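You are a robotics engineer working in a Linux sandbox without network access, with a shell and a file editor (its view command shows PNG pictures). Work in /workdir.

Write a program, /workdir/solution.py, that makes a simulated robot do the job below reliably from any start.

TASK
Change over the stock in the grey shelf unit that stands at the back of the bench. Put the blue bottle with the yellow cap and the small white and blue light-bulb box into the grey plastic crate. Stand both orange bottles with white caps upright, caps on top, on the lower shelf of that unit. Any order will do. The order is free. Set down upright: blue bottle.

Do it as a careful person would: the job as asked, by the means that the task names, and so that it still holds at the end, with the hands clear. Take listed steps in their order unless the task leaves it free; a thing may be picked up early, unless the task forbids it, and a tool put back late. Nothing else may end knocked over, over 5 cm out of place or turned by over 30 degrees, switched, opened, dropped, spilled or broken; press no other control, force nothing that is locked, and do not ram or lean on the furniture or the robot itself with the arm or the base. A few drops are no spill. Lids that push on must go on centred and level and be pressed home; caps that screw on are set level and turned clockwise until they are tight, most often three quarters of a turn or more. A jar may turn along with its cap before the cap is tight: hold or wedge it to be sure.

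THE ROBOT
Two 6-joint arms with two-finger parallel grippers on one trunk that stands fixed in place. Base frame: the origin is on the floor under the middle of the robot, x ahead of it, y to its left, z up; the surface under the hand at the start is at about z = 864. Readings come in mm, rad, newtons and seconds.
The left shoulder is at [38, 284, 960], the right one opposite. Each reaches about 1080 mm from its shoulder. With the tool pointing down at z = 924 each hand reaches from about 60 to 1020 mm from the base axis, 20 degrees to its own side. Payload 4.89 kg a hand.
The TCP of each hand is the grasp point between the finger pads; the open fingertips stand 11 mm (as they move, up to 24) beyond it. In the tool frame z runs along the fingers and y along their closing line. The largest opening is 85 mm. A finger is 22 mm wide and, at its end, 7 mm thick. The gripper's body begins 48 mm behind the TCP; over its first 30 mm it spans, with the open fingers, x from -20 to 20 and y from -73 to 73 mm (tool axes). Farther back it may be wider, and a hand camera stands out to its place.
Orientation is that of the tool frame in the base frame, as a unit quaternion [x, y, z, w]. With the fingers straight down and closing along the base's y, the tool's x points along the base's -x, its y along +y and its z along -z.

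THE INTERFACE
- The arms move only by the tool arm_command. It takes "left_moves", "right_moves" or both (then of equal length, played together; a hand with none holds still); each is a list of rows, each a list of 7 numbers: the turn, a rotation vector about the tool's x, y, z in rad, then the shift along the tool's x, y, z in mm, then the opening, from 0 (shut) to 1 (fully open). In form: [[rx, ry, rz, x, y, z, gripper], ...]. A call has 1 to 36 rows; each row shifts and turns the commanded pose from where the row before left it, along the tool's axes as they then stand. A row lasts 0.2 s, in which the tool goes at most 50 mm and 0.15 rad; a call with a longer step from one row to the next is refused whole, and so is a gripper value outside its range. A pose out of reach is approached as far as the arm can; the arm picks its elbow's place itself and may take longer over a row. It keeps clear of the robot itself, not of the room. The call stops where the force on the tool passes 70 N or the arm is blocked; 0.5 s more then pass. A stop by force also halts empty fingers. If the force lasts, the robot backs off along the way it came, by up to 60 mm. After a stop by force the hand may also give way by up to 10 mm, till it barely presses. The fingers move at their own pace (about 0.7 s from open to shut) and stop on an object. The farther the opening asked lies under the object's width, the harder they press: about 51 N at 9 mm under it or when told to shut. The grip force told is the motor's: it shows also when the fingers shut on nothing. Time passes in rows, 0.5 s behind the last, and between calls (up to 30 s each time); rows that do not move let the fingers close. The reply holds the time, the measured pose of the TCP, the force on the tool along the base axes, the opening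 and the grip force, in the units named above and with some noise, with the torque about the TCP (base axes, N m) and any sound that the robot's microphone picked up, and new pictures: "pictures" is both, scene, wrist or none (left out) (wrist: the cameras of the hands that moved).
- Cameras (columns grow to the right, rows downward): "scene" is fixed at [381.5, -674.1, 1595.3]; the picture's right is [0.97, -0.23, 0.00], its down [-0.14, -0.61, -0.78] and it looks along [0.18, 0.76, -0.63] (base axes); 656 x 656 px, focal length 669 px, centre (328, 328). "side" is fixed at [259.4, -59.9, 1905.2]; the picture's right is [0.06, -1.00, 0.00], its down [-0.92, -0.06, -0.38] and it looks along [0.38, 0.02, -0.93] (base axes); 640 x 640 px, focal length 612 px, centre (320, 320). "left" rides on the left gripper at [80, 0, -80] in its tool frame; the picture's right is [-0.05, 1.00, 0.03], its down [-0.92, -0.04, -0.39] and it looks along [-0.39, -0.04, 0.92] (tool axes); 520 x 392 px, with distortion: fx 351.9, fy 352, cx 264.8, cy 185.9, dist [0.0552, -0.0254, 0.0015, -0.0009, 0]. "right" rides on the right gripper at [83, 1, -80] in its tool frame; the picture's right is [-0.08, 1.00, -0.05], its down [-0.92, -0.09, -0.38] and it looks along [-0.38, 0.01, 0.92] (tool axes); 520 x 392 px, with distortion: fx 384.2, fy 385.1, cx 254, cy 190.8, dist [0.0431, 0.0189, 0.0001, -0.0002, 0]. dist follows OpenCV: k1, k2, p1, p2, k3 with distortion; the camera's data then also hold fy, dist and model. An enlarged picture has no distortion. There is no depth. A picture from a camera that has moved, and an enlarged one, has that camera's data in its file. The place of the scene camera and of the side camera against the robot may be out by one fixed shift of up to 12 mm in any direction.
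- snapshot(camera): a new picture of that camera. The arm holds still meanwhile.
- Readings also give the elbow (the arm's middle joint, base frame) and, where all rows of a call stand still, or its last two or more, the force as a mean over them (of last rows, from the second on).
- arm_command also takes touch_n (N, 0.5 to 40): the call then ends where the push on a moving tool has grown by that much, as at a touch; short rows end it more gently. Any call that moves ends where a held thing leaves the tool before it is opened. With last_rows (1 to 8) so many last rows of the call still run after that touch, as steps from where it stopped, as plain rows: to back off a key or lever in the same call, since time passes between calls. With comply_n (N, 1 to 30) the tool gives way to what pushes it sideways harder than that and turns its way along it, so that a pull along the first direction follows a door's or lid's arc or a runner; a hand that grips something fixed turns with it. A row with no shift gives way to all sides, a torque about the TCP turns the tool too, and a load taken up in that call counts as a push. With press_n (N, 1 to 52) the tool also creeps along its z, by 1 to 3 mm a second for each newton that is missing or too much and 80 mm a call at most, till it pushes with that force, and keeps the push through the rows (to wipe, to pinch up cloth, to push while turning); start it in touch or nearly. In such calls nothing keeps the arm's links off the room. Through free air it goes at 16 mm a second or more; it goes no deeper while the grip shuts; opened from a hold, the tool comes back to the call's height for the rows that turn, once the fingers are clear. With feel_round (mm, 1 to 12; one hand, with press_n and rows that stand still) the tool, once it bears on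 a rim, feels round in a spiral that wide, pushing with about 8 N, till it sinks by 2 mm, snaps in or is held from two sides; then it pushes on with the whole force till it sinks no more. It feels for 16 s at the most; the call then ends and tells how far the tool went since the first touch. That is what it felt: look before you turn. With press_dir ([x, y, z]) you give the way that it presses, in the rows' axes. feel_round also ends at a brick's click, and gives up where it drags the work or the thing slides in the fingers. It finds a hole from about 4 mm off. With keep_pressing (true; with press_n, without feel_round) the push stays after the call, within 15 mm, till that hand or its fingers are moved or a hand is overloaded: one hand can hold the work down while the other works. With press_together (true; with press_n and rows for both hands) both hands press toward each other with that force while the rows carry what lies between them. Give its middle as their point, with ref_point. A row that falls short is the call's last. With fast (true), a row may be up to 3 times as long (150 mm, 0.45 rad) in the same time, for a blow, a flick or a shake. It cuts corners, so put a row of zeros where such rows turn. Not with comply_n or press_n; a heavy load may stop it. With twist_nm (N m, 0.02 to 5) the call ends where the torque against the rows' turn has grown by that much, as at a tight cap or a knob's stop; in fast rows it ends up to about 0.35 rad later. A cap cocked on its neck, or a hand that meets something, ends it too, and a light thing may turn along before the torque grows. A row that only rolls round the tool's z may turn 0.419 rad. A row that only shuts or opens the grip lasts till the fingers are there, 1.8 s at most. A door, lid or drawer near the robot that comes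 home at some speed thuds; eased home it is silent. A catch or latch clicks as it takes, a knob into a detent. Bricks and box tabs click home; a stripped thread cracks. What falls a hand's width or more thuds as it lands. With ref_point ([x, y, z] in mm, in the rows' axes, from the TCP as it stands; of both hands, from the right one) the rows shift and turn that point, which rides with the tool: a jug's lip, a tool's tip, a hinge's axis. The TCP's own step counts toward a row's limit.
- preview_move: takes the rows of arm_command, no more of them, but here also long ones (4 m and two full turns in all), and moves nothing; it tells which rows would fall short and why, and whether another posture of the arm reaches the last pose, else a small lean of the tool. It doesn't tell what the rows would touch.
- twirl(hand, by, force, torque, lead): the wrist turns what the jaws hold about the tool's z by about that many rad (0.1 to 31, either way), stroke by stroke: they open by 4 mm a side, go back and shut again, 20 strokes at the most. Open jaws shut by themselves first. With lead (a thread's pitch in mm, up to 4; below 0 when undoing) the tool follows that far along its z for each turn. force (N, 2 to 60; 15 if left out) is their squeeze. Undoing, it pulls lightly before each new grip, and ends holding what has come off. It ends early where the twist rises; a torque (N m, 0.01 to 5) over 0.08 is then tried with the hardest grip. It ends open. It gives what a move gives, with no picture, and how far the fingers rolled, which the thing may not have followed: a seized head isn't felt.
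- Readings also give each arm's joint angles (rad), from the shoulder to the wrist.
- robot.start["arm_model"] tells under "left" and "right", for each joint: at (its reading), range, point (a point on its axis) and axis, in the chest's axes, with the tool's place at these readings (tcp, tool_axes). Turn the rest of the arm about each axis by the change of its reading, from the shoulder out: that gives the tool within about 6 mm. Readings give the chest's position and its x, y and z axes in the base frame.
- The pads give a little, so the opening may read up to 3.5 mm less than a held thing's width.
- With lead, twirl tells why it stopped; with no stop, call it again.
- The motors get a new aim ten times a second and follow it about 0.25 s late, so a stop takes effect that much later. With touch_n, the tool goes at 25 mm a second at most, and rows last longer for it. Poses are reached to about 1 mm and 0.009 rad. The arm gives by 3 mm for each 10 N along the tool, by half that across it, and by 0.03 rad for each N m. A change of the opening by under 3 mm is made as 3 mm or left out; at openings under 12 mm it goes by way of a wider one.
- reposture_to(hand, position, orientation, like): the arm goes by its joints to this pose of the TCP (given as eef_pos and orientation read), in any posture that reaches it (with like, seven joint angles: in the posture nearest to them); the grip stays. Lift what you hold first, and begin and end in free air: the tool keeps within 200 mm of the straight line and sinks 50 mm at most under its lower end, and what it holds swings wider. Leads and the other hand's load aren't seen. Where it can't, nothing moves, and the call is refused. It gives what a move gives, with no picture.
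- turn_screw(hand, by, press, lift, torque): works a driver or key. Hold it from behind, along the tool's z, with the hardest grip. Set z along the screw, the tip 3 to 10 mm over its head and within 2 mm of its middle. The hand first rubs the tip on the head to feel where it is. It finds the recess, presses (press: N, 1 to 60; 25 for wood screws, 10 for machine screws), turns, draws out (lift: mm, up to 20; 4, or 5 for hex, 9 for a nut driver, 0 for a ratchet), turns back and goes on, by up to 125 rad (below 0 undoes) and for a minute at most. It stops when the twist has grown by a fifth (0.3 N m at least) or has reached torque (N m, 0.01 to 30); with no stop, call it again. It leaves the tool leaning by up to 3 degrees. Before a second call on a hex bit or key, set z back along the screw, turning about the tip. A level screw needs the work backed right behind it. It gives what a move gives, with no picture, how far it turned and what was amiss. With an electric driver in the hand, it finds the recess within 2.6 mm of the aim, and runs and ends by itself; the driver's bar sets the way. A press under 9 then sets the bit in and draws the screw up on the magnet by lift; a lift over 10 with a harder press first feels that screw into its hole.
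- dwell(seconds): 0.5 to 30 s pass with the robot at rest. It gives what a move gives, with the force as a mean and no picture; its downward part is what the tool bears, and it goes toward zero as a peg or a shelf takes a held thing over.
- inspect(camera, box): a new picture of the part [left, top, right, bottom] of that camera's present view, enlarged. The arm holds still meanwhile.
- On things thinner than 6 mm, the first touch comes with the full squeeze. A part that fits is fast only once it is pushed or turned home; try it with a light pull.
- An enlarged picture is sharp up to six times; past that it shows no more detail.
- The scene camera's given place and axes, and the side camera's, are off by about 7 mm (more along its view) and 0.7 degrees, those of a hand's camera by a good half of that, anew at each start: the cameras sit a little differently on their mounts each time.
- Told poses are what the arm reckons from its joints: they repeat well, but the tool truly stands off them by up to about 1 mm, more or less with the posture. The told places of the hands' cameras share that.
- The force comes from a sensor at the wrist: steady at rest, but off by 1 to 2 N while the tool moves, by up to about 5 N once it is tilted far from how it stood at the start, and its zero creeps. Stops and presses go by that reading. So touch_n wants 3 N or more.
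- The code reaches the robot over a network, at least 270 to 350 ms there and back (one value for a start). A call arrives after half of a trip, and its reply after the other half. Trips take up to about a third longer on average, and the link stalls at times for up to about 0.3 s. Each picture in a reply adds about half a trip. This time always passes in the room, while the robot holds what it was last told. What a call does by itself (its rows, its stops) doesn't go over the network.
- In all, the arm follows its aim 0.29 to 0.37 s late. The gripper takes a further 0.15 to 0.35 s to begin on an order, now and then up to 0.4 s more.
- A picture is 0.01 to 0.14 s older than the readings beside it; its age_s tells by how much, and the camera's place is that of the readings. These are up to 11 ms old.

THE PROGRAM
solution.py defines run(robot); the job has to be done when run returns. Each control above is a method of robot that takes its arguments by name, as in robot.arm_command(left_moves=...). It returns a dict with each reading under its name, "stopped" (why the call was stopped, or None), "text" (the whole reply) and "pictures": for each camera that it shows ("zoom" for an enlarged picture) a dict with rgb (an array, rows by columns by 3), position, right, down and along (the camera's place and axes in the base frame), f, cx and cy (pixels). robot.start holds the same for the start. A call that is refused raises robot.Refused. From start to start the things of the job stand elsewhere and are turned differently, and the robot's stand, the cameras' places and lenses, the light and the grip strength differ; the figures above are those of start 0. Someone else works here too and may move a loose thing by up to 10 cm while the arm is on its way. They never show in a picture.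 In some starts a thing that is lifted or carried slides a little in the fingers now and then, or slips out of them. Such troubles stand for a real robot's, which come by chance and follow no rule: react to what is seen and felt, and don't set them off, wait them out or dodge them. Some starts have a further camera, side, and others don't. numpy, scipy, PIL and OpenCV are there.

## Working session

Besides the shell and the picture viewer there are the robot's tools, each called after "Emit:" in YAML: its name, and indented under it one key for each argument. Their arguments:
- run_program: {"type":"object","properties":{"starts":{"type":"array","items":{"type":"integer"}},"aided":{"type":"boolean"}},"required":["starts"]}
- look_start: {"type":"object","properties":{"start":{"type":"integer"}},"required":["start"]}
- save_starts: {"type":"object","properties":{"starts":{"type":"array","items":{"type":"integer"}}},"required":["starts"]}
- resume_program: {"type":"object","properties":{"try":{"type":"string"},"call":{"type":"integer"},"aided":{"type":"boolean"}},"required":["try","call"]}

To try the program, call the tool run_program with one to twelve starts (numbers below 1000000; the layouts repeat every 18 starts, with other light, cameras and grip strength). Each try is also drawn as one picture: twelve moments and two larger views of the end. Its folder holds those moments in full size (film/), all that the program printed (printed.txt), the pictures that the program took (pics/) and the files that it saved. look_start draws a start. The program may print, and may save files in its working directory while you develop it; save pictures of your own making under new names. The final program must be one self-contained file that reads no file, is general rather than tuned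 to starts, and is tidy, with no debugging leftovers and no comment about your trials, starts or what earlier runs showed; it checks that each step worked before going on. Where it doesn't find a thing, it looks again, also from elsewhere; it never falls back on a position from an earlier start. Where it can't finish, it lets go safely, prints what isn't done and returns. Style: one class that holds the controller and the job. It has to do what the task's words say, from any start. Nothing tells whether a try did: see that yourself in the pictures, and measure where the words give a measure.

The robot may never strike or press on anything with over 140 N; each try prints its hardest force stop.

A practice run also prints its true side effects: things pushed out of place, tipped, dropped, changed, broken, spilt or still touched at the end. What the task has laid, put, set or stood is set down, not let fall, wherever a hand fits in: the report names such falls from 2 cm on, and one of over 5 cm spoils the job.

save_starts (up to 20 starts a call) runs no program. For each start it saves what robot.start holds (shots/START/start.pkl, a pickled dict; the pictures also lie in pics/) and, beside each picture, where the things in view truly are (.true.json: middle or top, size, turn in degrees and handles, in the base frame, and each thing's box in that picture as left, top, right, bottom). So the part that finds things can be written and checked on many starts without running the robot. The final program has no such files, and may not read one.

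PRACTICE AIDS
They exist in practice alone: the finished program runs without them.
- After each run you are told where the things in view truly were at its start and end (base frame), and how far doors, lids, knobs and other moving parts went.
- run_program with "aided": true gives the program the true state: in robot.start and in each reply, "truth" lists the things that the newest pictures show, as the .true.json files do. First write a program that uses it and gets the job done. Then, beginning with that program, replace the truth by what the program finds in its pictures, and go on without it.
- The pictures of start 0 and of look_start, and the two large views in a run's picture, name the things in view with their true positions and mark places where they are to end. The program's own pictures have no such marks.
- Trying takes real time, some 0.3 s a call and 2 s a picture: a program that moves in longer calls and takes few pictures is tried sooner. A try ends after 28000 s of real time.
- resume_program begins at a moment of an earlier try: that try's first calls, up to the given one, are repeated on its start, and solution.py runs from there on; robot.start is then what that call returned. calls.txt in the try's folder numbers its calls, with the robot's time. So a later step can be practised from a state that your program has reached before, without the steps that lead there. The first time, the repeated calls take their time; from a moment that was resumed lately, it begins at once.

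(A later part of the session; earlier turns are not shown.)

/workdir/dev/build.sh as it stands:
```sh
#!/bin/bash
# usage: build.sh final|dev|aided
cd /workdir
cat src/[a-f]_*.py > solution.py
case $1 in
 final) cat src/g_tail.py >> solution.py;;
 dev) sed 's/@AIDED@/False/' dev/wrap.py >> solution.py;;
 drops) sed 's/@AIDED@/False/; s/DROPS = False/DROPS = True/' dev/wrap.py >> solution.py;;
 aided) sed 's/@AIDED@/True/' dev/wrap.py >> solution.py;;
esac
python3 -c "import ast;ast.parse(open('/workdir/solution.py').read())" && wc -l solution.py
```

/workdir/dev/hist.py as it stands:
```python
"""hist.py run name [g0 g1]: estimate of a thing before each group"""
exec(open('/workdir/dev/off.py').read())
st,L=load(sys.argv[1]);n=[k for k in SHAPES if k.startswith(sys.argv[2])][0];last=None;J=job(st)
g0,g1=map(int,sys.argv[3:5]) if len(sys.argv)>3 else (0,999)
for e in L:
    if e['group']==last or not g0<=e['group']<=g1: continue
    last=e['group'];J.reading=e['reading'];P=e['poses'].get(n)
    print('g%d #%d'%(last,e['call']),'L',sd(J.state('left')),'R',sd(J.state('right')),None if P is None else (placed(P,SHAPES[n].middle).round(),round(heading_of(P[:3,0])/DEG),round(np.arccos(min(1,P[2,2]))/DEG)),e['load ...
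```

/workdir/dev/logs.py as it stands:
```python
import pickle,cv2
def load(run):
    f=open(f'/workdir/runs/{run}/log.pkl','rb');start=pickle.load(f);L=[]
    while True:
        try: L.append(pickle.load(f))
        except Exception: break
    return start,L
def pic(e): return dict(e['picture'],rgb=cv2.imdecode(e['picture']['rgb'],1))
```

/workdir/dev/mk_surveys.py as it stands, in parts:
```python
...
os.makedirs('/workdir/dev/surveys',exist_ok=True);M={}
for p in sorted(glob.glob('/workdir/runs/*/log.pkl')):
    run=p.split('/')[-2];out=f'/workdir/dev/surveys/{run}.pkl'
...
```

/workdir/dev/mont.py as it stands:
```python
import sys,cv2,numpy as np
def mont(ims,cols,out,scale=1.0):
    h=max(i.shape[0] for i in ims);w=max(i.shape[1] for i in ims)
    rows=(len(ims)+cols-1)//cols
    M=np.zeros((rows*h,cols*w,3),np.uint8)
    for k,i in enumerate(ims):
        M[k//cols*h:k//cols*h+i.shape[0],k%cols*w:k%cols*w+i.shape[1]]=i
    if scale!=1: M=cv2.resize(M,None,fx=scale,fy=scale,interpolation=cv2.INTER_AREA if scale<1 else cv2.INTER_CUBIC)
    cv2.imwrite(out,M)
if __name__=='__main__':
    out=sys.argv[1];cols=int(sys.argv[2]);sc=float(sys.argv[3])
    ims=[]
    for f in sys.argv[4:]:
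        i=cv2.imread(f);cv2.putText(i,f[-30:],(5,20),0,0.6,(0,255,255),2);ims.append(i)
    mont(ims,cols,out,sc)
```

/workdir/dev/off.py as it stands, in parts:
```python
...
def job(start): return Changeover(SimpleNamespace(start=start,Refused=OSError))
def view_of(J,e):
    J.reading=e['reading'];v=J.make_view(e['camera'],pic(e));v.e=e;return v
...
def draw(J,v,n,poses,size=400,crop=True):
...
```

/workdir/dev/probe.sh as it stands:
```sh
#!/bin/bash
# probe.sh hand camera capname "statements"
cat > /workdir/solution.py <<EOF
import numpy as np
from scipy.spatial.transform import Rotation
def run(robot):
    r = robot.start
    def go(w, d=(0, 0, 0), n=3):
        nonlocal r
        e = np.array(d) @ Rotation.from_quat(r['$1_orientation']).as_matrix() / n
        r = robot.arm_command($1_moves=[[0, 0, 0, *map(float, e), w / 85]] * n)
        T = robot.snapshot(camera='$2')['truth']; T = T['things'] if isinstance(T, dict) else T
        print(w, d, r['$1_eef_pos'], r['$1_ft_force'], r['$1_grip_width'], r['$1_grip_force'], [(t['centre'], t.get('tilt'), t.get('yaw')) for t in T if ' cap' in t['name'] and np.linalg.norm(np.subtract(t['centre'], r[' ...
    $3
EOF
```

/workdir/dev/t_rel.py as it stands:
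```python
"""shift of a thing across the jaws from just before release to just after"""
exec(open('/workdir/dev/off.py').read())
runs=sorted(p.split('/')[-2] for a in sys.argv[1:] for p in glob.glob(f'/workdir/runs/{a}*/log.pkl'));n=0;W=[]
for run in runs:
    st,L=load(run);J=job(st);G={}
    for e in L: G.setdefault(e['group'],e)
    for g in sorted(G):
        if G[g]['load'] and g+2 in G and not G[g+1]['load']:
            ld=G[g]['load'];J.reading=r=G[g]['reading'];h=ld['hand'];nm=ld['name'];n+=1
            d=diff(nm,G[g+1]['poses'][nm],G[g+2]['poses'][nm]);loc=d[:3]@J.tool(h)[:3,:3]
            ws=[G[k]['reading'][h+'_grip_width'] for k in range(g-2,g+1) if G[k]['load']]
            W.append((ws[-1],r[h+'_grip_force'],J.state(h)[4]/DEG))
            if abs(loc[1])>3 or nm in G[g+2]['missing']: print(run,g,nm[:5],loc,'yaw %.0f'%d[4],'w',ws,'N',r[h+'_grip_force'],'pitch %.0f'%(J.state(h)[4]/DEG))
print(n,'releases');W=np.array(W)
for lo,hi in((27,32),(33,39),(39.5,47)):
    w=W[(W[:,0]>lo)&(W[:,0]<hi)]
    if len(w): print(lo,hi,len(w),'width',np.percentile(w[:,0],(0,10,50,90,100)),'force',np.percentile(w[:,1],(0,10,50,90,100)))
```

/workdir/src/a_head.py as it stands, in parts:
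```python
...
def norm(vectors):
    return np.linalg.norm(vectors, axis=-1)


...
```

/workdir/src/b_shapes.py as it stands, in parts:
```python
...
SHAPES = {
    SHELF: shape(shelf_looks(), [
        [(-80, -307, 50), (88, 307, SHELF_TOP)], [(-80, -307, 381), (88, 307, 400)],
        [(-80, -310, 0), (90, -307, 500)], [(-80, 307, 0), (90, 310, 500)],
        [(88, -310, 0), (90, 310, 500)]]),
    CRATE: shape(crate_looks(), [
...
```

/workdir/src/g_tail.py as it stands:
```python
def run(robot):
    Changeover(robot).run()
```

```bash
cat /tmp/bash_jobs.1000/36e4d767259b/stdout | tail -n +2; cd /workdir; dev/build.sh dev; cat > dev/check.py <<'EOF'
"""check.py prefix: list what a run folder holds"""
import sys,glob,os
for d in sorted(glob.glob(f'/workdir/runs/{sys.argv[1]}*'))[:1]: print(d,os.listdir(d))
EOF
python3 dev/check.py 018
```

```text
 8 q 0.15; 7 q 0.16; 8 q 0.17; 9 q 0.18; 7 q 0.19; 21 q 0.20; 13 q 0.21; 8 q 0.22; 8 q 0.23; 2 q 0.24; 3 q 0.25;47 cases, 4 bad
!!! 2006 109 first 16 |2 11 2 21 2 2 2 |2 11 2 21 2 2 2 |2 11 2 21 2 2 2  q 22 66 42 46 58 50 75 55s
!!! 2019 301- first 21 |4 1 2 2 2 1 0 |3 1 2 2 2 2 0 |7 1 2 2 2 2 0  q 15 65 47 49 60 52 80 41s
!!! 2025 307 first 31 |1 17 1 9 1 2 2 |1 17 1 8 1 1 2 |1 17 1 8 1 1 2  q 22 58 35 41 33 37 64 55s
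!!! 2045 523 first 24 |2 20 1 - 1 2 1 |2 20 1 12 1 2 1 |2 20 1 12 1 2 1  q 21 63 40 42 56 50 71 49s
 4 q 15; 1 q 16; 1 q 17; 1 q 18; 1 q 19; 2 q 20; 4 q 21; 6 q 22; 3 q 23; 7 q 24; 5 q 25; 5 q 26; 6 q 27; 1 q 29;1450 solution.py
/workdir/runs/018_start509 ['film', 'calls.txt', 'solution.py', 'printed.txt', 'pics', 'log.pkl', 'film.png']
```

Emit:
run_program:
  starts: [612,614,615,616,618,620,623,624,625,626,627,628]

```text
start 612: the program ran to its end; ended at 400 s after 229 calls; force stops 0; side effects: none; picture: runs/025_start612/film.png
truly, at the start (base frame, mm): bathroom cleaner bottle middle [502.0, 36.0, 899.0], turned -74.0 degrees; lower display shelf top [864.0, 125.0, 934.0], turned -87.0 degrees; boxed bulb middle [843.0, -43.0, 992.0], turned -17.0 degrees; tote top [487.0, 86.0, 876.0], turned 16.0 degrees; toilet gel bottle middle [886.0, 128.0, 1028.0], turned 151.0 degrees; bathroom cleaner bottle middle [479.0, -321.0, 977.0], turned -89.0 degrees; bathroom cleaner cap middle [479.0, -321.0, 1079.0], turned -89.0 degrees; print key middle [718.0, -332.0, 966.0], slid to -0.0 (shut 0.0, open 2.0); grey tote middle [487.0, 86.0, 919.0], turned 16.0 degrees; clear key middle [721.0, -387.0, 966.0], slid to -0.0 (shut 0.0, open 2.0); battery box middle [362.0, -328.0, 884.0], turned -87.0 degrees; bathroom cleaner cap middle [599.0, 64.0, 899.0], turned -74.0 degrees; labeller roll lid middle [806.0, -358.0, 970.0], turned to -0.0 degrees (shut 0.0, open 105.0); price labeller middle [771.0, -420.0, 972.0], turned -87.0 degrees
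truly, at the end (base frame, mm): bathroom cleaner bottle middle [835.0, 321.0, 1047.0], turned -96.0 degrees; lower display shelf top [864.0, 125.0, 934.0], turned -87.0 degrees; boxed bulb middle [568.0, 73.0, 934.0]; tote top [487.0, 86.0, 876.0], turned 16.0 degrees; toilet gel bottle middle [379.0, 92.0, 970.0], turned -72.0 degrees; bathroom cleaner bottle middle [862.0, 64.0, 1047.0], turned -150.0 degrees; clear key middle [721.0, -387.0, 966.0], slid to -0.0 (shut 0.0, open 2.0); price labeller middle [771.0, -420.0, 972.0], turned -87.0 degrees; print key middle [718.0, -332.0, 966.0], slid to -0.0 (shut 0.0, open 2.0); labeller roll lid middle [806.0, -358.0, 970.0], turned to -0.0 degrees (shut 0.0, open 105.0)
truly, parts that move: print key slides from 0 (shut) to 2 (open) mm: -0 at the start, -0 to -0 on the way, -0 at the end; clear key slides from 0 (shut) to 2 (open) mm: -0 at the start, -0 to -0 on the way, -0 at the end; labeller roll lid turns from 0 (shut) to 105 (open) degrees: -0 at the start, -0 to -0 on the way, -0 at the end; kitchen scale tare button slides from 0 (shut) to 2 (open) mm: -0 at the start, -0 to -0 on the way, -0 at the end
#30 g11 secon l z215 m-15
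#81 g20 light r z85 m-8
#129 g29 blue  r z184 m-11
#180 g38 first r z150 m-9
The stock is changed over.
calls 229 robot 397 real 1021 cpu 94

start 614: the program ran to its end; ended at 437 s after 232 calls; force stops 0; side effects: none; picture: runs/025_start614/film.png
truly, at the start (base frame, mm): bathroom cleaner bottle middle [635.0, -30.0, 896.0], turned -62.0 degrees; lower display shelf top [939.0, 34.0, 932.0], turned -92.0 degrees; boxed bulb middle [905.0, -59.0, 989.0], turned -125.0 degrees; tote top [610.0, 16.0, 874.0], turned 28.0 degrees; toilet gel bottle middle [1004.0, 225.0, 1026.0], turned 90.0 degrees; bathroom cleaner bottle middle [337.0, -9.0, 975.0], turned 2.0 degrees; bathroom cleaner cap middle [337.0, -9.0, 1076.0], turned 2.0 degrees; battery box middle [447.0, -269.0, 882.0], turned -92.0 degrees; grey tote middle [610.0, 16.0, 917.0], turned 28.0 degrees; print key middle [756.0, -409.0, 963.0], slid to -0.0 (shut 0.0, open 2.0); bathroom cleaner cap middle [724.0, 18.0, 896.0], turned -62.0 degrees; clear key middle [754.0, -464.0, 963.0], slid to -0.0 (shut 0.0, open 2.0)
truly, at the end (base frame, mm): bathroom cleaner bottle middle [910.0, 38.0, 1045.0], turned -100.0 degrees; lower display shelf top [939.0, 34.0, 932.0], turned -92.0 degrees; boxed bulb middle [664.0, 125.0, 931.0]; tote top [610.0, 16.0, 874.0], turned 28.0 degrees; toilet gel bottle middle [561.0, -51.0, 968.0], turned 44.0 degrees; bathroom cleaner bottle middle [927.0, -203.0, 1045.0], turned -30.0 degrees; clear key middle [754.0, -464.0, 963.0], slid to -0.0 (shut 0.0, open 2.0); print key middle [756.0, -409.0, 963.0], slid to -0.0 (shut 0.0, open 2.0); price labeller middle [801.0, -501.0, 969.0], turned -92.0 degrees; labeller roll lid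 middle [841.0, -442.0, 967.0], turned to -0.0 degrees (shut 0.0, open 105.0)
truly, parts that move: print key slides from 0 (shut) to 2 (open) mm: -0 at the start, -0 to -0 on the way, -0 at the end; clear key slides from 0 (shut) to 2 (open) mm: -0 at the start, -0 to -0 on the way, -0 at the end; labeller roll lid turns from 0 (shut) to 105 (open) degrees: -0 at the start, -0 to -0 on the way, -0 at the end; left bench drawer slides from 0 (shut) to 330 (open) mm: 0 at the start, 0 to 0 on the way, 0 at the end; order carton left flap turns from -90 (shut) to 60 (open) degrees: 7 at the start, 7 to 7 on the way, 7 at the end; order carton front flap turns from -90 (shut) to 60 (open) degrees: 6 at the start, 6 to 6 on the way, 6 at the end; order carton back flap turns from -90 (shut) to 60 (open) degrees: 4 at the start, 4 to 4 on the way, 4 at the end
#32 g11 secon r z150 m-21
#81 g20 light l z85 m-24
#131 g29 first r z215 m-25
#181 g38 blue  l z184 m-13
The stock is changed over.
calls 232 robot 434 real 1071 cpu 98

start 615: the program ran to its end; ended at 457 s after 242 calls; force stops 0; side effects: none; picture: runs/025_start615/film.png
truly, at the start (base frame, mm): bathroom cleaner bottle middle [642.0, 39.0, 888.0], turned -79.0 degrees; lower display shelf top [926.0, -39.0, 924.0], turned -93.0 degrees; boxed bulb middle [967.0, -26.0, 981.0], turned -81.0 degrees; tote top [631.0, 90.0, 865.0], turned 11.0 degrees; toilet gel bottle middle [889.0, 197.0, 1017.0], turned 131.0 degrees; bathroom cleaner bottle middle [405.0, -485.0, 966.0], turned 49.0 degrees; bathroom cleaner cap middle [405.0, -485.0, 1068.0], turned 49.0 degrees; grey tote middle [631.0, 90.0, 908.0], turned 11.0 degrees
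truly, at the end (base frame, mm): bathroom cleaner bottle middle [905.0, -216.0, 1036.0], turned -102.0 degrees; lower display shelf top [926.0, -39.0, 924.0], turned -93.0 degrees; boxed bulb middle [680.0, 98.0, 923.0]; tote top [631.0, 92.0, 866.0], turned 11.0 degrees; toilet gel bottle middle [543.0, 36.0, 959.0], turned 100.0 degrees; bathroom cleaner bottle middle [925.0, -1.0, 1036.0], turned 26.0 degrees; hand soap box middle [725.0, 721.0, 1338.0], turned -87.0 degrees; white basket middle [764.0, 786.0, 1348.0], turned -91.0 degrees
truly, parts that move: clear key slides from 0 (shut) to 2 (open) mm: -0 at the start, -0 to -0 on the way, -0 at the end; print key slides from 0 (shut) to 2 (open) mm: -0 at the start, -0 to -0 on the way, -0 at the end; labeller roll lid turns from 0 (shut) to 105 (open) degrees: -0 at the start, -0 to -0 on the way, -0 at the end; left bench drawer slides from 0 (shut) to 330 (open) mm: 0 at the start, 0 to 0 on the way, 0 at the end
#33 g11 secon r z215 m-16
   let go #69+13 aside 6.9 set()
   g20 #86 moved second  [-10.6 -15.7  -2.6] tilt 1.6 yaw 10
#92 g21 light l z85 m-9
#140 g30 blue  r z184 m-10
#191 g39 first r z150 m-10
The stock is changed over.
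calls 242 robot 454 real 1055 cpu 98

start 616: the program ran to its end; ended at 392 s after 224 calls; force stops 0; side effects: none; picture: runs/025_start616/film.png
truly, at the start (base frame, mm): bathroom cleaner bottle middle [615.0, 238.0, 900.0], turned -69.0 degrees; lower display shelf top [907.0, 240.0, 936.0], turned -84.0 degrees; boxed bulb middle [918.0, 129.0, 993.0], turned -129.0 degrees; tote top [597.0, 287.0, 878.0], turned 21.0 degrees; toilet gel bottle middle [878.0, 479.0, 1030.0], turned -167.0 degrees; bathroom cleaner bottle middle [517.0, -222.0, 979.0], turned -115.0 degrees; bathroom cleaner cap middle [517.0, -222.0, 1080.0], turned -115.0 degrees; battery box middle [431.0, -245.0, 886.0], turned -84.0 degrees; grey tote middle [597.0, 287.0, 921.0], turned 21.0 degrees; print key middle [791.0, -226.0, 967.0], slid to -0.0 (shut 0.0, open 2.0); clear key middle [797.0, -280.0, 967.0], slid to -0.0 (shut 0.0, open 2.0)
truly, at the end (base frame, mm): bathroom cleaner bottle middle [881.0, 296.0, 1049.0], turned -82.0 degrees; lower display shelf top [907.0, 240.0, 936.0], turned -84.0 degrees; boxed bulb middle [643.0, 304.0, 935.0]; tote top [597.0, 287.0, 878.0], turned 21.0 degrees; toilet gel bottle middle [517.0, 218.0, 972.0], turned 151.0 degrees; bathroom cleaner bottle middle [922.0, 59.0, 1049.0], turned 179.0 degrees; toilet gel cap middle [517.0, 218.0, 1073.0], turned 152.0 degrees; kitchen scale middle [722.0, -646.0, 875.0], turned -84.0 degrees
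truly, parts that move: print key slides from 0 (shut) to 2 (open) mm: -0 at the start, -0 to -0 on the way, -0 at the end; clear key slides from 0 (shut) to 2 (open) mm: -0 at the start, -0 to -0 on the way, -0 at the end; kitchen scale tare button slides from 0 (shut) to 2 (open) mm: -0 at the start, -0 to -0 on the way, -0 at the end; labeller roll lid turns from 0 (shut) to 105 (open) degrees: -0 at the start, -0 to -0 on the way, -0 at the end
#30 g11 secon l z215 m-21
#80 g20 light l z85 m-10
#126 g28 blue  l z184 m-13
#175 g37 first r z150 m-9
The stock is changed over.
calls 224 robot 389 real 936 cpu 90

start 618: the program ran to its end; ended at 407 s after 224 calls; force stops 0; side effects: none; picture: runs/025_start618/film.png
truly, at the start (base frame, mm): bathroom cleaner bottle middle [601.0, 37.0, 888.0], turned -101.0 degrees; boxed bulb middle [915.0, 44.0, 981.0], turned -5.0 degrees; tote top [611.0, 88.0, 865.0], turned -11.0 degrees; toilet gel bottle middle [957.0, 190.0, 1017.0], turned -37.0 degrees; bathroom cleaner bottle middle [604.0, -198.0, 966.0], turned 104.0 degrees; bathroom cleaner cap middle [604.0, -198.0, 1068.0], turned 104.0 degrees
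truly, at the end (base frame, mm): bathroom cleaner bottle middle [889.0, -154.0, 1036.0], turned -111.0 degrees; lower display shelf top [908.0, 50.0, 923.0], turned -90.0 degrees; boxed bulb middle [684.0, 72.0, 923.0]; tote top [611.0, 88.0, 865.0], turned -11.0 degrees; toilet gel bottle middle [507.0, 71.0, 959.0], turned -82.0 degrees; bathroom cleaner bottle middle [884.0, 71.0, 1036.0], turned 104.0 degrees; clear key middle [746.0, -456.0, 955.0], slid to -0.0 (shut 0.0, open 2.0); print key middle [746.0, -401.0, 955.0], slid to -0.0 (shut 0.0, open 2.0); battery box middle [432.0, -432.0, 873.0], turned -90.0 degrees; price labeller middle [795.0, -491.0, 961.0], turned -90.0 degrees; labeller roll lid middle [833.0, -431.0, 959.0], turned to -0.0 degrees (shut 0.0, open 105.0); kitchen scale middle [635.0, -812.0, 862.0], turned -90.0 degrees
truly, parts that move: clear key slides from 0 (shut) to 2 (open) mm: -0 at the start, -0 to -0 on the way, -0 at the end; print key slides from 0 (shut) to 2 (open) mm: -0 at the start, -0 to -0 on the way, -0 at the end; labeller roll lid turns from 0 (shut) to 105 (open) degrees: -0 at the start, -0 to -0 on the way, -0 at the end; left bench drawer slides from 0 (shut) to 330 (open) mm: 0 at the start, 0 to 0 on the way, 0 at the end
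#31 g11 secon l z215 m-17
   let go #66+6 aside -6.4 set()
#81 g20 light l z85 m-8
#125 g28 blue  l z184 m-11
#174 g37 first r z215 m-9
The stock is changed over.
calls 224 robot 404 real 975 cpu 91

start 620: the program ran to its end; ended at 414 s after 229 calls; force stops 0; side effects: none; picture: runs/025_start620/film.png
truly, at the start (base frame, mm): bathroom cleaner bottle middle [586.0, 121.0, 885.0], turned 153.0 degrees; lower display shelf top [1022.0, -113.0, 920.0], turned -97.0 degrees; boxed bulb middle [970.0, -376.0, 978.0], turned -29.0 degrees; tote top [632.0, 98.0, 862.0], turned -117.0 degrees; toilet gel bottle middle [1050.0, -136.0, 1014.0], turned 139.0 degrees; bathroom cleaner bottle middle [513.0, -264.0, 963.0], turned -169.0 degrees; bathroom cleaner cap middle [513.0, -264.0, 1065.0], turned -169.0 degrees; bathroom cleaner cap middle [540.0, 31.0, 885.0], turned 153.0 degrees; grey tote middle [632.0, 98.0, 905.0], turned -117.0 degrees; battery box middle [590.0, -494.0, 870.0], turned -97.0 degrees
truly, at the end (base frame, mm): bathroom cleaner bottle middle [1019.0, 71.0, 1033.0], turned -113.0 degrees; lower display shelf top [1022.0, -113.0, 920.0], turned -97.0 degrees; boxed bulb middle [635.0, 178.0, 920.0]; tote top [633.0, 98.0, 862.0], turned -117.0 degrees; toilet gel bottle middle [555.0, 24.0, 956.0], turned 155.0 degrees; bathroom cleaner bottle middle [989.0, -169.0, 1033.0], turned -169.0 degrees; hand soap box middle [909.0, 724.0, 1335.0], turned -97.0 degrees; hand soap box middle [931.0, 652.0, 1335.0], turned -125.0 degrees; white basket middle [945.0, 720.0, 1345.0], turned -98.0 degrees
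truly, parts that move: print key slides from 0 (shut) to 2 (open) mm: -0 at the start, -0 to -0 on the way, -0 at the end; left bench drawer slides from 0 (shut) to 330 (open) mm: 0 at the start, 0 to 0 on the way, 0 at the end; clear key slides from 0 (shut) to 2 (open) mm: -0 at the start, -0 to -0 on the way, -0 at the end; labeller roll lid turns from 0 (shut) to 105 (open) degrees: -0 at the start, -0 to -0 on the way, -0 at the end
#31 g11 secon l z215 m-19
#81 g20 blue  r z184 m-10
#131 g29 first r z215 m-9
#178 g37 light r z85 m-28
The stock is changed over.
calls 229 robot 412 real 987 cpu 89

start 623: the program ran to its end; ended at 400 s after 231 calls; force stops 0; side effects: none; picture: runs/025_start623/film.png
truly, at the start (base frame, mm): bathroom cleaner bottle middle [673.0, 277.0, 903.0], turned 56.0 degrees; lower display shelf top [966.0, 211.0, 938.0], turned -83.0 degrees; boxed bulb middle [958.0, 110.0, 995.0], turned 46.0 degrees; tote top [644.0, 234.0, 880.0], turned 146.0 degrees; toilet gel bottle middle [948.0, 409.0, 1032.0], turned 177.0 degrees; bathroom cleaner bottle middle [540.0, -227.0, 981.0], turned -21.0 degrees; bathroom cleaner cap middle [540.0, -227.0, 1082.0], turned -21.0 degrees; bathroom cleaner cap middle [589.0, 334.0, 903.0], turned 56.0 degrees; grey tote middle [644.0, 234.0, 923.0], turned 146.0 degrees; toilet gel cap middle [948.0, 409.0, 1133.0], turned 177.0 degrees
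truly, at the end (base frame, mm): bathroom cleaner bottle middle [927.0, 326.0, 1051.0], turned -101.0 degrees; lower display shelf top [966.0, 211.0, 938.0], turned -83.0 degrees; boxed bulb middle [643.0, 321.0, 937.0]; tote top [645.0, 235.0, 880.0], turned 146.0 degrees; toilet gel bottle middle [626.0, 163.0, 974.0], turned 149.0 degrees; bathroom cleaner bottle middle [989.0, -29.0, 1051.0], turned -29.0 degrees; battery box middle [563.0, -456.0, 888.0], turned -83.0 degrees
truly, parts that move: print key slides from 0 (shut) to 2 (open) mm: -0 at the start, -0 to -0 on the way, -0 at the end; left bench drawer slides from 0 (shut) to 330 (open) mm: 0 at the start, 0 to 0 on the way, 0 at the end; clear key slides from 0 (shut) to 2 (open) mm: -0 at the start, -0 to -0 on the way, -0 at the end; labeller roll lid turns from 0 (shut) to 105 (open) degrees: -0 at the start, -0 to -0 on the way, -0 at the end
#30 g11 secon l z150 m-19
   set down #65 (4) dz -12.0 dF [-0.3  0.3  4.9]
#80 g20 blue  l z184 m-23
#129 g29 first l z215 m-17
   g34 #157 moved first o* [ 1.8 -0.3 -2.1] tilt 14.9 yaw -6
#180 g38 light l z85 m-13
   slack #196+1 54.4 1.7 > 51.1 3.3
   w 51.1 N 2.7
   set down #216 (4) dz -14.5 dF [-0.7 -1.1  3.7]
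The stock is changed over.
calls 231 robot 398 real 1014 cpu 98

start 624: the program ran to its end; ended at 375 s after 228 calls; force stops 0; side effects: none; picture: runs/025_start624/film.png
truly, at the start (base frame, mm): bathroom cleaner bottle middle [451.0, 716.0, 899.0], turned -73.0 degrees; lower display shelf top [643.0, 992.0, 934.0], turned -43.0 degrees; boxed bulb middle [765.0, 866.0, 992.0], turned 180.0 degrees; tote top [436.0, 766.0, 876.0], turned 17.0 degrees; toilet gel bottle middle [705.0, 1017.0, 1028.0], turned -57.0 degrees; bathroom cleaner bottle middle [603.0, 402.0, 977.0], turned -40.0 degrees; bathroom cleaner cap middle [603.0, 402.0, 1079.0], turned -40.0 degrees
truly, at the end (base frame, mm): bathroom cleaner bottle middle [512.0, 1087.0, 1047.0], turned -59.0 degrees; lower display shelf top [643.0, 992.0, 934.0], turned -43.0 degrees; boxed bulb middle [507.0, 789.0, 934.0]; tote top [437.0, 766.0, 876.0], turned 17.0 degrees; toilet gel bottle middle [330.0, 770.0, 970.0], turned -102.0 degrees; bathroom cleaner bottle middle [800.0, 840.0, 1047.0], turned 15.0 degrees; toilet gel cap middle [330.0, 770.0, 1071.0], turned -102.0 degrees; bathroom cleaner cap middle [512.0, 1087.0, 1149.0], turned -59.0 degrees; grey tote middle [437.0, 766.0, 919.0], turned 17.0 degrees; bathroom cleaner cap middle [800.0, 840.0, 1149.0], turned 15.0 degrees
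truly, parts that move: left bench drawer slides from 0 (shut) to 330 (open) mm: 0 at the start, 0 to 0 on the way, 0 at the end; print key slides from 0 (shut) to 2 (open) mm: -0 at the start, -0 to -0 on the way, -0 at the end; labeller roll lid turns from 0 (shut) to 105 (open) degrees: -0 at the start, -0 to -0 on the way, -0 at the end; clear key slides from 0 (shut) to 2 (open) mm: -0 at the start, -0 to -0 on the way, -0 at the end
#31 g11 secon l z215 m-15
#81 g20 light l z85 m-8
#130 g29 blue  l z184 m-15
#179 g38 first l z150 m-9
The stock is changed over.
calls 228 robot 373 real 949 cpu 89

start 625: the program ran to its end; ended at 404 s after 233 calls; force stops 0; side effects: none; picture: runs/025_start625/film.png
truly, at the start (base frame, mm): bathroom cleaner bottle middle [513.0, 71.0, 895.0], turned 126.0 degrees; lower display shelf top [968.0, 95.0, 930.0], turned -88.0 degrees; boxed bulb middle [967.0, 13.0, 987.0], turned 79.0 degrees; tote top [543.0, 29.0, 872.0], turned -144.0 degrees; toilet gel bottle middle [919.0, 172.0, 1024.0], turned 7.0 degrees; bathroom cleaner bottle middle [641.0, -397.0, 973.0], turned 94.0 degrees; bathroom cleaner cap middle [641.0, -397.0, 1074.0], turned 94.0 degrees; grey tote middle [543.0, 29.0, 915.0], turned -144.0 degrees; bathroom cleaner cap middle [431.0, 11.0, 895.0], turned 126.0 degrees; toilet gel cap middle [919.0, 172.0, 1125.0], turned 7.0 degrees
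truly, at the end (base frame, mm): bathroom cleaner bottle middle [940.0, 212.0, 1043.0], turned -102.0 degrees; lower display shelf top [968.0, 95.0, 930.0], turned -88.0 degrees; boxed bulb middle [452.0, 4.0, 929.0]; tote top [543.0, 29.0, 872.0], turned -144.0 degrees; toilet gel bottle middle [644.0, 18.0, 966.0], turned 37.0 degrees; bathroom cleaner bottle middle [951.0, -144.0, 1043.0], turned -30.0 degrees; hand soap box middle [725.0, 840.0, 1345.0], turned -85.0 degrees
truly, parts that move: print key slides from 0 (shut) to 2 (open) mm: -0 at the start, -0 to -0 on the way, -0 at the end; clear key slides from 0 (shut) to 2 (open) mm: -0 at the start, -0 to -0 on the way, -0 at the end; labeller roll lid turns from 0 (shut) to 105 (open) degrees: -0 at the start, -0 to -0 on the way, -0 at the end; left bench drawer slides from 0 (shut) to 330 (open) mm: 0 at the start, 0 to 0 on the way, 0 at the end
#30 g11 first r z150 m-16
#80 g20 blue  l z184 m-22
#129 g29 secon l z215 m-17
#180 g38 light l z85 m-12
   slack #203+1 54.5 1.8 > 51.5 4.4
   set down #218 (5) dz -3.7 dF [0.1 0.1 2.6]
The stock is changed over.
calls 233 robot 402 real 1012 cpu 92

start 626: the program ran to its end; ended at 440 s after 233 calls; force stops 0; side effects: none; picture: runs/025_start626/film.png
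truly, at the start (base frame, mm): bathroom cleaner bottle middle [446.0, 175.0, 898.0], turned 172.0 degrees; lower display shelf top [967.0, 123.0, 934.0], turned -90.0 degrees; boxed bulb middle [968.0, -109.0, 991.0], turned -138.0 degrees; tote top [498.0, 168.0, 876.0], turned -98.0 degrees; toilet gel bottle middle [955.0, 122.0, 1028.0], turned 3.0 degrees; bathroom cleaner bottle middle [645.0, -144.0, 977.0], turned 151.0 degrees; bathroom cleaner cap middle [645.0, -144.0, 1078.0], turned 151.0 degrees; grey tote middle [498.0, 168.0, 919.0], turned -98.0 degrees; bathroom cleaner cap middle [432.0, 75.0, 898.0], turned 172.0 degrees; battery box middle [484.0, -268.0, 884.0], turned -90.0 degrees
truly, at the end (base frame, mm): bathroom cleaner bottle middle [939.0, 322.0, 1047.0], turned -103.0 degrees; lower display shelf top [967.0, 123.0, 934.0], turned -90.0 degrees; boxed bulb middle [487.0, 96.0, 933.0]; tote top [498.0, 168.0, 876.0], turned -98.0 degrees; toilet gel bottle middle [545.0, 261.0, 970.0], turned -12.0 degrees; bathroom cleaner bottle middle [960.0, -36.0, 1047.0], turned 135.0 degrees; kitchen scale middle [680.0, -735.0, 873.0], turned -90.0 degrees; clear key middle [797.0, -381.0, 966.0], slid to -0.0 (shut 0.0, open 2.0)
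truly, parts that move: print key slides from 0 (shut) to 2 (open) mm: -0 at the start, -0 to -0 on the way, -0 at the end; left bench drawer slides from 0 (shut) to 330 (open) mm: 0 at the start, 0 to 0 on the way, 0 at the end; order carton front flap turns from -90 (shut) to 60 (open) degrees: 6 at the start, 6 to 6 on the way, 6 at the end; labeller roll lid turns from 0 (shut) to 105 (open) degrees: -0 at the start, -0 to -0 on the way, -0 at the end; clear key slides from 0 (shut) to 2 (open) mm: -0 at the start, -0 to -0 on the way, -0 at the end
#31 g11 secon l z215 m-16
#83 g20 light l z85 m-9
#133 g29 blue  l z184 m-9
#184 g38 first r z215 m-8
The stock is changed over.
calls 233 robot 438 real 1025 cpu 104

start 627: the program ran to its end; ended at 405 s after 228 calls; force stops 0; side effects: none; picture: runs/025_start627/film.png
truly, at the start (base frame, mm): bathroom cleaner bottle middle [594.0, 69.0, 898.0], turned -136.0 degrees; boxed bulb middle [930.0, -27.0, 991.0], turned -52.0 degrees; tote top [632.0, 105.0, 876.0], turned -46.0 degrees; toilet gel bottle middle [936.0, 165.0, 1028.0], turned 126.0 degrees; bathroom cleaner bottle middle [481.0, -286.0, 977.0], turned -169.0 degrees; bathroom cleaner cap middle [481.0, -286.0, 1078.0], turned -169.0 degrees; grey tote middle [632.0, 105.0, 919.0], turned -46.0 degrees; bathroom cleaner cap middle [665.0, -5.0, 898.0], turned -136.0 degrees
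truly, at the end (base frame, mm): bathroom cleaner bottle middle [904.0, -244.0, 1047.0], turned -113.0 degrees; lower display shelf top [950.0, -27.0, 934.0], turned -96.0 degrees; boxed bulb middle [682.0, 52.0, 933.0]; tote top [632.0, 105.0, 876.0], turned -46.0 degrees; toilet gel bottle middle [536.0, 151.0, 970.0], turned 51.0 degrees; bathroom cleaner bottle middle [936.0, 76.0, 1047.0], turned -140.0 degrees; clear key middle [731.0, -511.0, 965.0], slid to -0.0 (shut 0.0, open 2.0); print key middle [736.0, -457.0, 965.0], slid to -0.0 (shut 0.0, open 2.0); price labeller middle [775.0, -551.0, 971.0], turned -96.0 degrees; battery box middle [587.0, -421.0, 884.0], turned -96.0 degrees; labeller roll lid middle [819.0, -496.0, 969.0], turned to -0.0 degrees (shut 0.0, open 105.0); kitchen scale middle [579.0, -852.0, 873.0], turned -96.0 degrees
truly, parts that move: clear key slides from 0 (shut) to 2 (open) mm: -0 at the start, -0 to -0 on the way, -0 at the end; print key slides from 0 (shut) to 2 (open) mm: -0 at the start, -0 to -0 on the way, -0 at the end; labeller roll lid turns from 0 (shut) to 105 (open) degrees: -0 at the start, -0 to -0 on the way, -0 at the end; left bench drawer slides from 0 (shut) to 330 (open) mm: 0 at the start, 0 to 0 on the way, 0 at the end
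#31 g11 secon r z215 m-16
#81 g20 light l z85 m-8
#129 g29 blue  l z184 m-9
#178 g38 first l z215 m-10
The stock is changed over.
calls 228 robot 402 real 976 cpu 90

start 628: the program ran to its end; ended at 435 s after 244 calls; force stops 0; side effects: none; picture: runs/025_start628/film.png
truly, at the start (base frame, mm): bathroom cleaner bottle middle [465.0, 316.0, 889.0], turned 60.0 degrees; lower display shelf top [851.0, 225.0, 924.0], turned -87.0 degrees; boxed bulb middle [896.0, 90.0, 982.0], turned -101.0 degrees; tote top [439.0, 271.0, 866.0], turned 150.0 degrees; toilet gel bottle middle [855.0, 226.0, 1018.0], turned 145.0 degrees; bathroom cleaner bottle middle [533.0, -411.0, 967.0], turned -137.0 degrees; grey tote middle [439.0, 271.0, 909.0], turned 150.0 degrees; bathroom cleaner cap middle [377.0, 367.0, 889.0], turned 60.0 degrees; toilet gel cap middle [855.0, 226.0, 1119.0], turned 145.0 degrees; bathroom cleaner cap middle [533.0, -411.0, 1069.0], turned -137.0 degrees
truly, at the end (base frame, mm): bathroom cleaner bottle middle [816.0, 423.0, 1037.0], turned -96.0 degrees; lower display shelf top [851.0, 225.0, 924.0], turned -87.0 degrees; boxed bulb middle [487.0, 205.0, 924.0]; tote top [439.0, 271.0, 866.0], turned 150.0 degrees; toilet gel bottle middle [371.0, 356.0, 960.0], turned 70.0 degrees; bathroom cleaner bottle middle [858.0, 27.0, 1037.0], turned -92.0 degrees; toilet gel cap middle [371.0, 356.0, 1061.0], turned 70.0 degrees; bathroom cleaner cap middle [816.0, 423.0, 1139.0], turned -94.0 degrees; grey tote middle [439.0, 271.0, 909.0], turned 150.0 degrees
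truly, parts that move: print key slides from 0 (shut) to 2 (open) mm: -0 at the start, -0 to -0 on the way, -0 at the end; clear key slides from 0 (shut) to 2 (open) mm: -0 at the start, -0 to -0 on the way, -0 at the end; labeller roll lid turns from 0 (shut) to 105 (open) degrees: -0 at the start, -0 to -0 on the way, -0 at the end; left bench drawer slides from 0 (shut) to 330 (open) mm: 0 at the start, 0 to 0 on the way, 0 at the end
#30 g11 first l z215 m-17
#82 g20 light r z85 m-11
   g22 #90 moved light-b [-12.2 -93.5  -1.3] tilt 0.1 yaw 6
pick: the light-bulb box is not where it was
#96 g23 light l z85 m-14
#145 g32 blue  l z184 m-10
#194 g41 secon l z215 m-9
The stock is changed over.
calls 244 robot 433 real 1019 cpu 101
```

```bash
cd /workdir; python3 dev/hist.py 025_start615 second 16 22; python3 dev/t_rel.py 025 | tail -12; cat > /tmp/v.py <<'EOF'
exec(open('/workdir/dev/off.py').read())
st,L=load(sys.argv[1]);J=job(st);J.surveyed=True;n=[k for k in SHAPES if k.startswith(sys.argv[2])][0];ims=[]
for c in sys.argv[3].split(','):
  for g in map(int,sys.argv[4:]):
    e=[e for e in L if e['group']==g and e['camera']==c][0];a=[e for e in L if e['group']==g+1][0];J.mounts=e['mounts']
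    ims.append(draw(J,view_of(J,e),n,[e['poses'][n],a['poses'][n]],size=340))
mont(ims,len(sys.argv)-4,'/workdir/pics/see.png')
EOF
python3 /tmp/v.py 025_start615 second right,scene 17 18 19 20
```

```text
g16 #58 L [ 438  558 1231  -65   55] R [ 833 -132 1180   -9   22] (array([ 801., -129., 1086.]), 79, 22) secon w85 37 
g17 #63 L [ 438  558 1231  -65   55] R [ 909 -215 1151  -15    2] (array([ 913., -218., 1052.]), 70, 1) secon w85 37 
g18 #73 L [ 437  558 1231  -65   55] R [ 909 -216 1139  -15    1] (array([ 913., -219., 1041.]), 70, 2) None w85 67 
g19 #80 L [ 437  558 1231  -65   55] R [ 912 -203 1138  -15    2] (array([ 912., -207., 1041.]), 67, 2) None w85 68 
g20 #84 L [ 437  558 1231  -65   55] R [ 796 -172 1141  -15    2] (array([ 915., -199., 1041.]), 67, 2) None w85 68 
g21 #89 L [ 437  558 1231  -65   55] R [ 144 -911 1231   55   55] (array([ 905., -215., 1039.]), -103, 0) None w85 68 
g22 #94 L [ 862  -40 1090    9   38] R [ 145 -911 1231   55   55] (array([ 904., -216., 1039.]), -102, 0) None w85 68 
025_start612 17 secon [-0.  -3.4  3.8] yaw 0 w [36.4, 36.9, 36.9] N 44.8 pitch 5
025_start615 17 secon [-0.1 11.9 -4.2] yaw -3 w [37.2, 37.2, 37.2] N 73.8 pitch 2
025_start618 17 secon [-0.2 -3.3  2.1] yaw -1 w [37.3, 37.3, 36.8] N 63.3 pitch 6
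48 releases
27 32 12 width [29.1 29.2 29.2 29.6 29.7] force [22.3 27.9 61.1 77.5 79.7]
33 39 17 width [35.5 35.8 36.3 36.8 37.2] force [22.1 34.7 59.  77.5 79.4]
39.5 47 7 width [41.6 42.1 42.8 43.9 44.4] force [22.2 23.9 53.1 66.9 67.2]
```

View /workdir/pics/see.png

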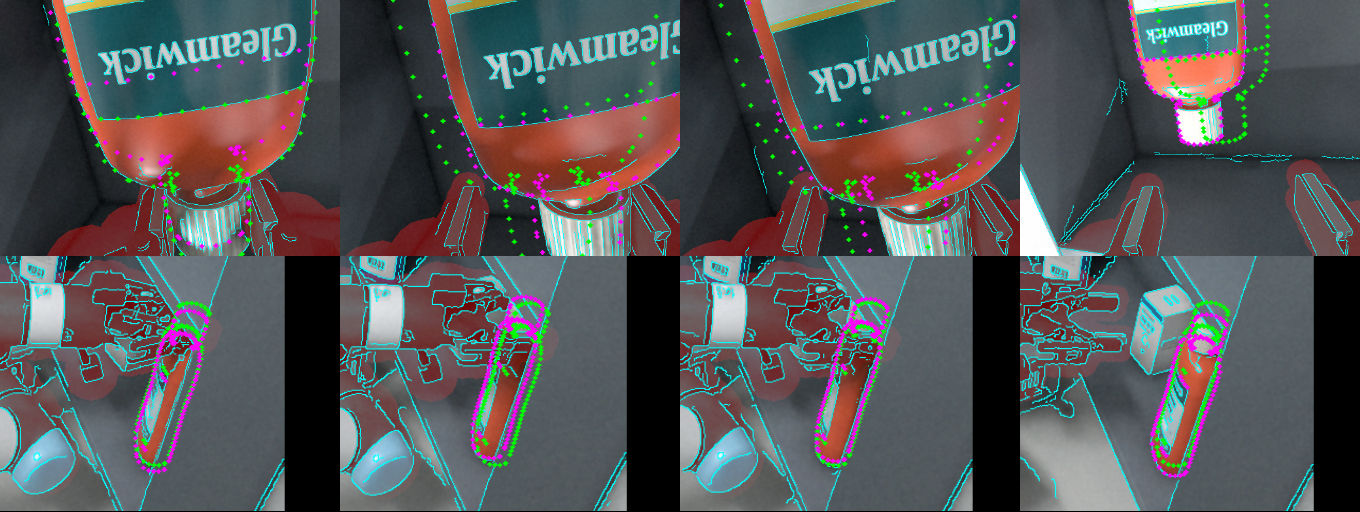

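```bash
cd /workdir; dev/probe.sh right scene "go(0); go(38.2); go(46.2); go(56); go(56,(0,0,-3)); go(56,(0,0,-3)); go(56,(0,0,-3)); go(67); go(67,(0,0,9)); go(67,(0,0,6))"
```

```text
(no output)
```

Emit:
resume_program:
  try: "025_start615"
  call: 69
  aided: true

```text
start 615: the program ran to its end; ended at 197 s after 20 calls; force stops 0; side effects: none; picture: runs/026_start615/film.png
truly, at the start (base frame, mm): bathroom cleaner bottle middle [642.0, 39.0, 888.0], turned -79.0 degrees; lower display shelf top [926.0, -39.0, 924.0], turned -93.0 degrees; boxed bulb middle [967.0, -26.0, 981.0], turned -81.0 degrees; tote top [631.0, 90.0, 865.0], turned 11.0 degrees; toilet gel bottle middle [889.0, 197.0, 1017.0], turned 131.0 degrees; bathroom cleaner bottle middle [405.0, -485.0, 966.0], turned 49.0 degrees; bathroom cleaner cap middle [405.0, -485.0, 1068.0], turned 49.0 degrees; grey tote middle [631.0, 90.0, 908.0], turned 11.0 degrees
truly, at the end (base frame, mm): bathroom cleaner bottle middle [912.0, -215.0, 1037.0], turned -110.0 degrees; lower display shelf top [926.0, -39.0, 924.0], turned -93.0 degrees; boxed bulb middle [967.0, -26.0, 981.0], turned -81.0 degrees; tote top [631.0, 92.0, 866.0], turned 11.0 degrees; toilet gel bottle middle [889.0, 197.0, 1017.0], turned 131.0 degrees; bathroom cleaner bottle middle [405.0, -485.0, 966.0], turned 49.0 degrees; bathroom cleaner cap middle [912.0, -215.0, 1138.0], turned -103.0 degrees; hand soap box middle [725.0, 721.0, 1338.0], turned -87.0 degrees; labeller roll lid middle [824.0, -515.0, 959.0], turned to -0.0 degrees (shut 0.0, open 105.0); print key middle [739.0, -481.0, 955.0], slid to -0.0 (shut 0.0, open 2.0); clear key middle [737.0, -536.0, 955.0],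 slid to -0.0 (shut 0.0, open 2.0); white basket middle [764.0, 786.0, 1348.0], turned -91.0 degrees; toilet gel cap middle [889.0, 197.0, 1118.0], turned 131.0 degrees
truly, parts that move: clear key slides from 0 (shut) to 2 (open) mm: -0 at the start, -0 to -0 on the way, -0 at the end; print key slides from 0 (shut) to 2 (open) mm: -0 at the start, -0 to -0 on the way, -0 at the end; labeller roll lid turns from 0 (shut) to 105 (open) degrees: -0 at the start, -0 to -0 on the way, -0 at the end; left bench drawer slides from 0 (shut) to 330 (open) mm: 0 at the start, 0 to 0 on the way, 0 at the end
0 (0, 0, 0) [908.5, -215.5, 1138.4] [-2.0, 0.8, -4.1] 36.8 73.5 [([915.0, -217.0, 1139.0], 1, -105.0)]
38.2 (0, 0, 0) [908.7, -215.6, 1138.2] [-2.1, 1.8, -5.2] 38.0 0.2 [([915.0, -216.0, 1138.0], 1, -105.0)]
46.2 (0, 0, 0) [908.7, -215.7, 1138.3] [-1.9, 0.7, -4.0] 46.8 0.1 [([915.0, -212.0, 1139.0], 1, -106.0)]
56 (0, 0, 0) [908.7, -215.9, 1138.5] [-1.9, 0.9, -2.8] 55.6 0.0 [([914.0, -207.0, 1139.0], 2, -106.0)]
56 (0, 0, -3) [907.8, -215.2, 1138.3] [-1.5, 0.7, 3.9] 55.6 0.1 [([914.0, -207.0, 1139.0], 2, -107.0)]
56 (0, 0, -3) [908.5, -214.9, 1131.7] [-1.7, 1.7, -4.2] 55.6 0.0 [([912.0, -215.0, 1138.0], 0, -103.0)]
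56 (0, 0, -3) [908.3, -214.8, 1128.8] [-1.6, 1.4, -3.7] 55.6 0.0 [([912.0, -215.0, 1138.0], 0, -103.0)]
67 (0, 0, 0) [908.3, -214.8, 1128.8] [-1.9, 1.4, -3.8] 66.8 0.0 [([912.0, -215.0, 1138.0], 0, -103.0)]
67 (0, 0, 9) [908.5, -215.0, 1137.5] [-1.5, 1.6, -4.2] 66.8 0.1 [([912.0, -215.0, 1138.0], 0, -103.0)]
67 (0, 0, 6) [908.5, -214.9, 1144.1] [-1.4, 1.8, -4.3] 66.8 0.1 [([912.0, -215.0, 1138.0], 0, -103.0)]
```

```bash
cd /workdir; python3 - <<'EOF'
exec(open('/workdir/dev/off.py').read())
out=[]
for p in sorted(glob.glob('/workdir/runs/*/log.pkl')):
    run=p.split('/')[-2]
    if run[:3] not in('009','010','017'): continue
    st,L=load(run);D={}
    for e in L:
        T=e.get('raw') or [];T=T['things'] if isinstance(T,dict) else T
        for t in T:
            if t['name'].endswith('bottle') and t.get('tilt',99)<3:
                for u in T:
                    if u['name']==t['name'].replace('bottle','cap') and 'yaw' in u and abs(norm(np.subtract(u['centre'],t['centre']))-101.5)<4: D.setdefault(t['name'][:4],[]).append((u['yaw']-t['yaw']+180)%360-180)
    out.append(run[-3:]+':'+','.join('%s%.0f..%.0f'%(k[0],min(v),max(v)) for k,v in D.items() if np.abs(v).max()>1))
print(' '.join(out))
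EOF
```

```text
100: 101: 102: 103: 104: 106: 109: 110: 111:b0..6 113:b0..5 114: 116: 198:b0..3 202: 205:b0..3 207: 213: 215: 401: 402:b0..16 403: 404: 405:b0..2 406:
```

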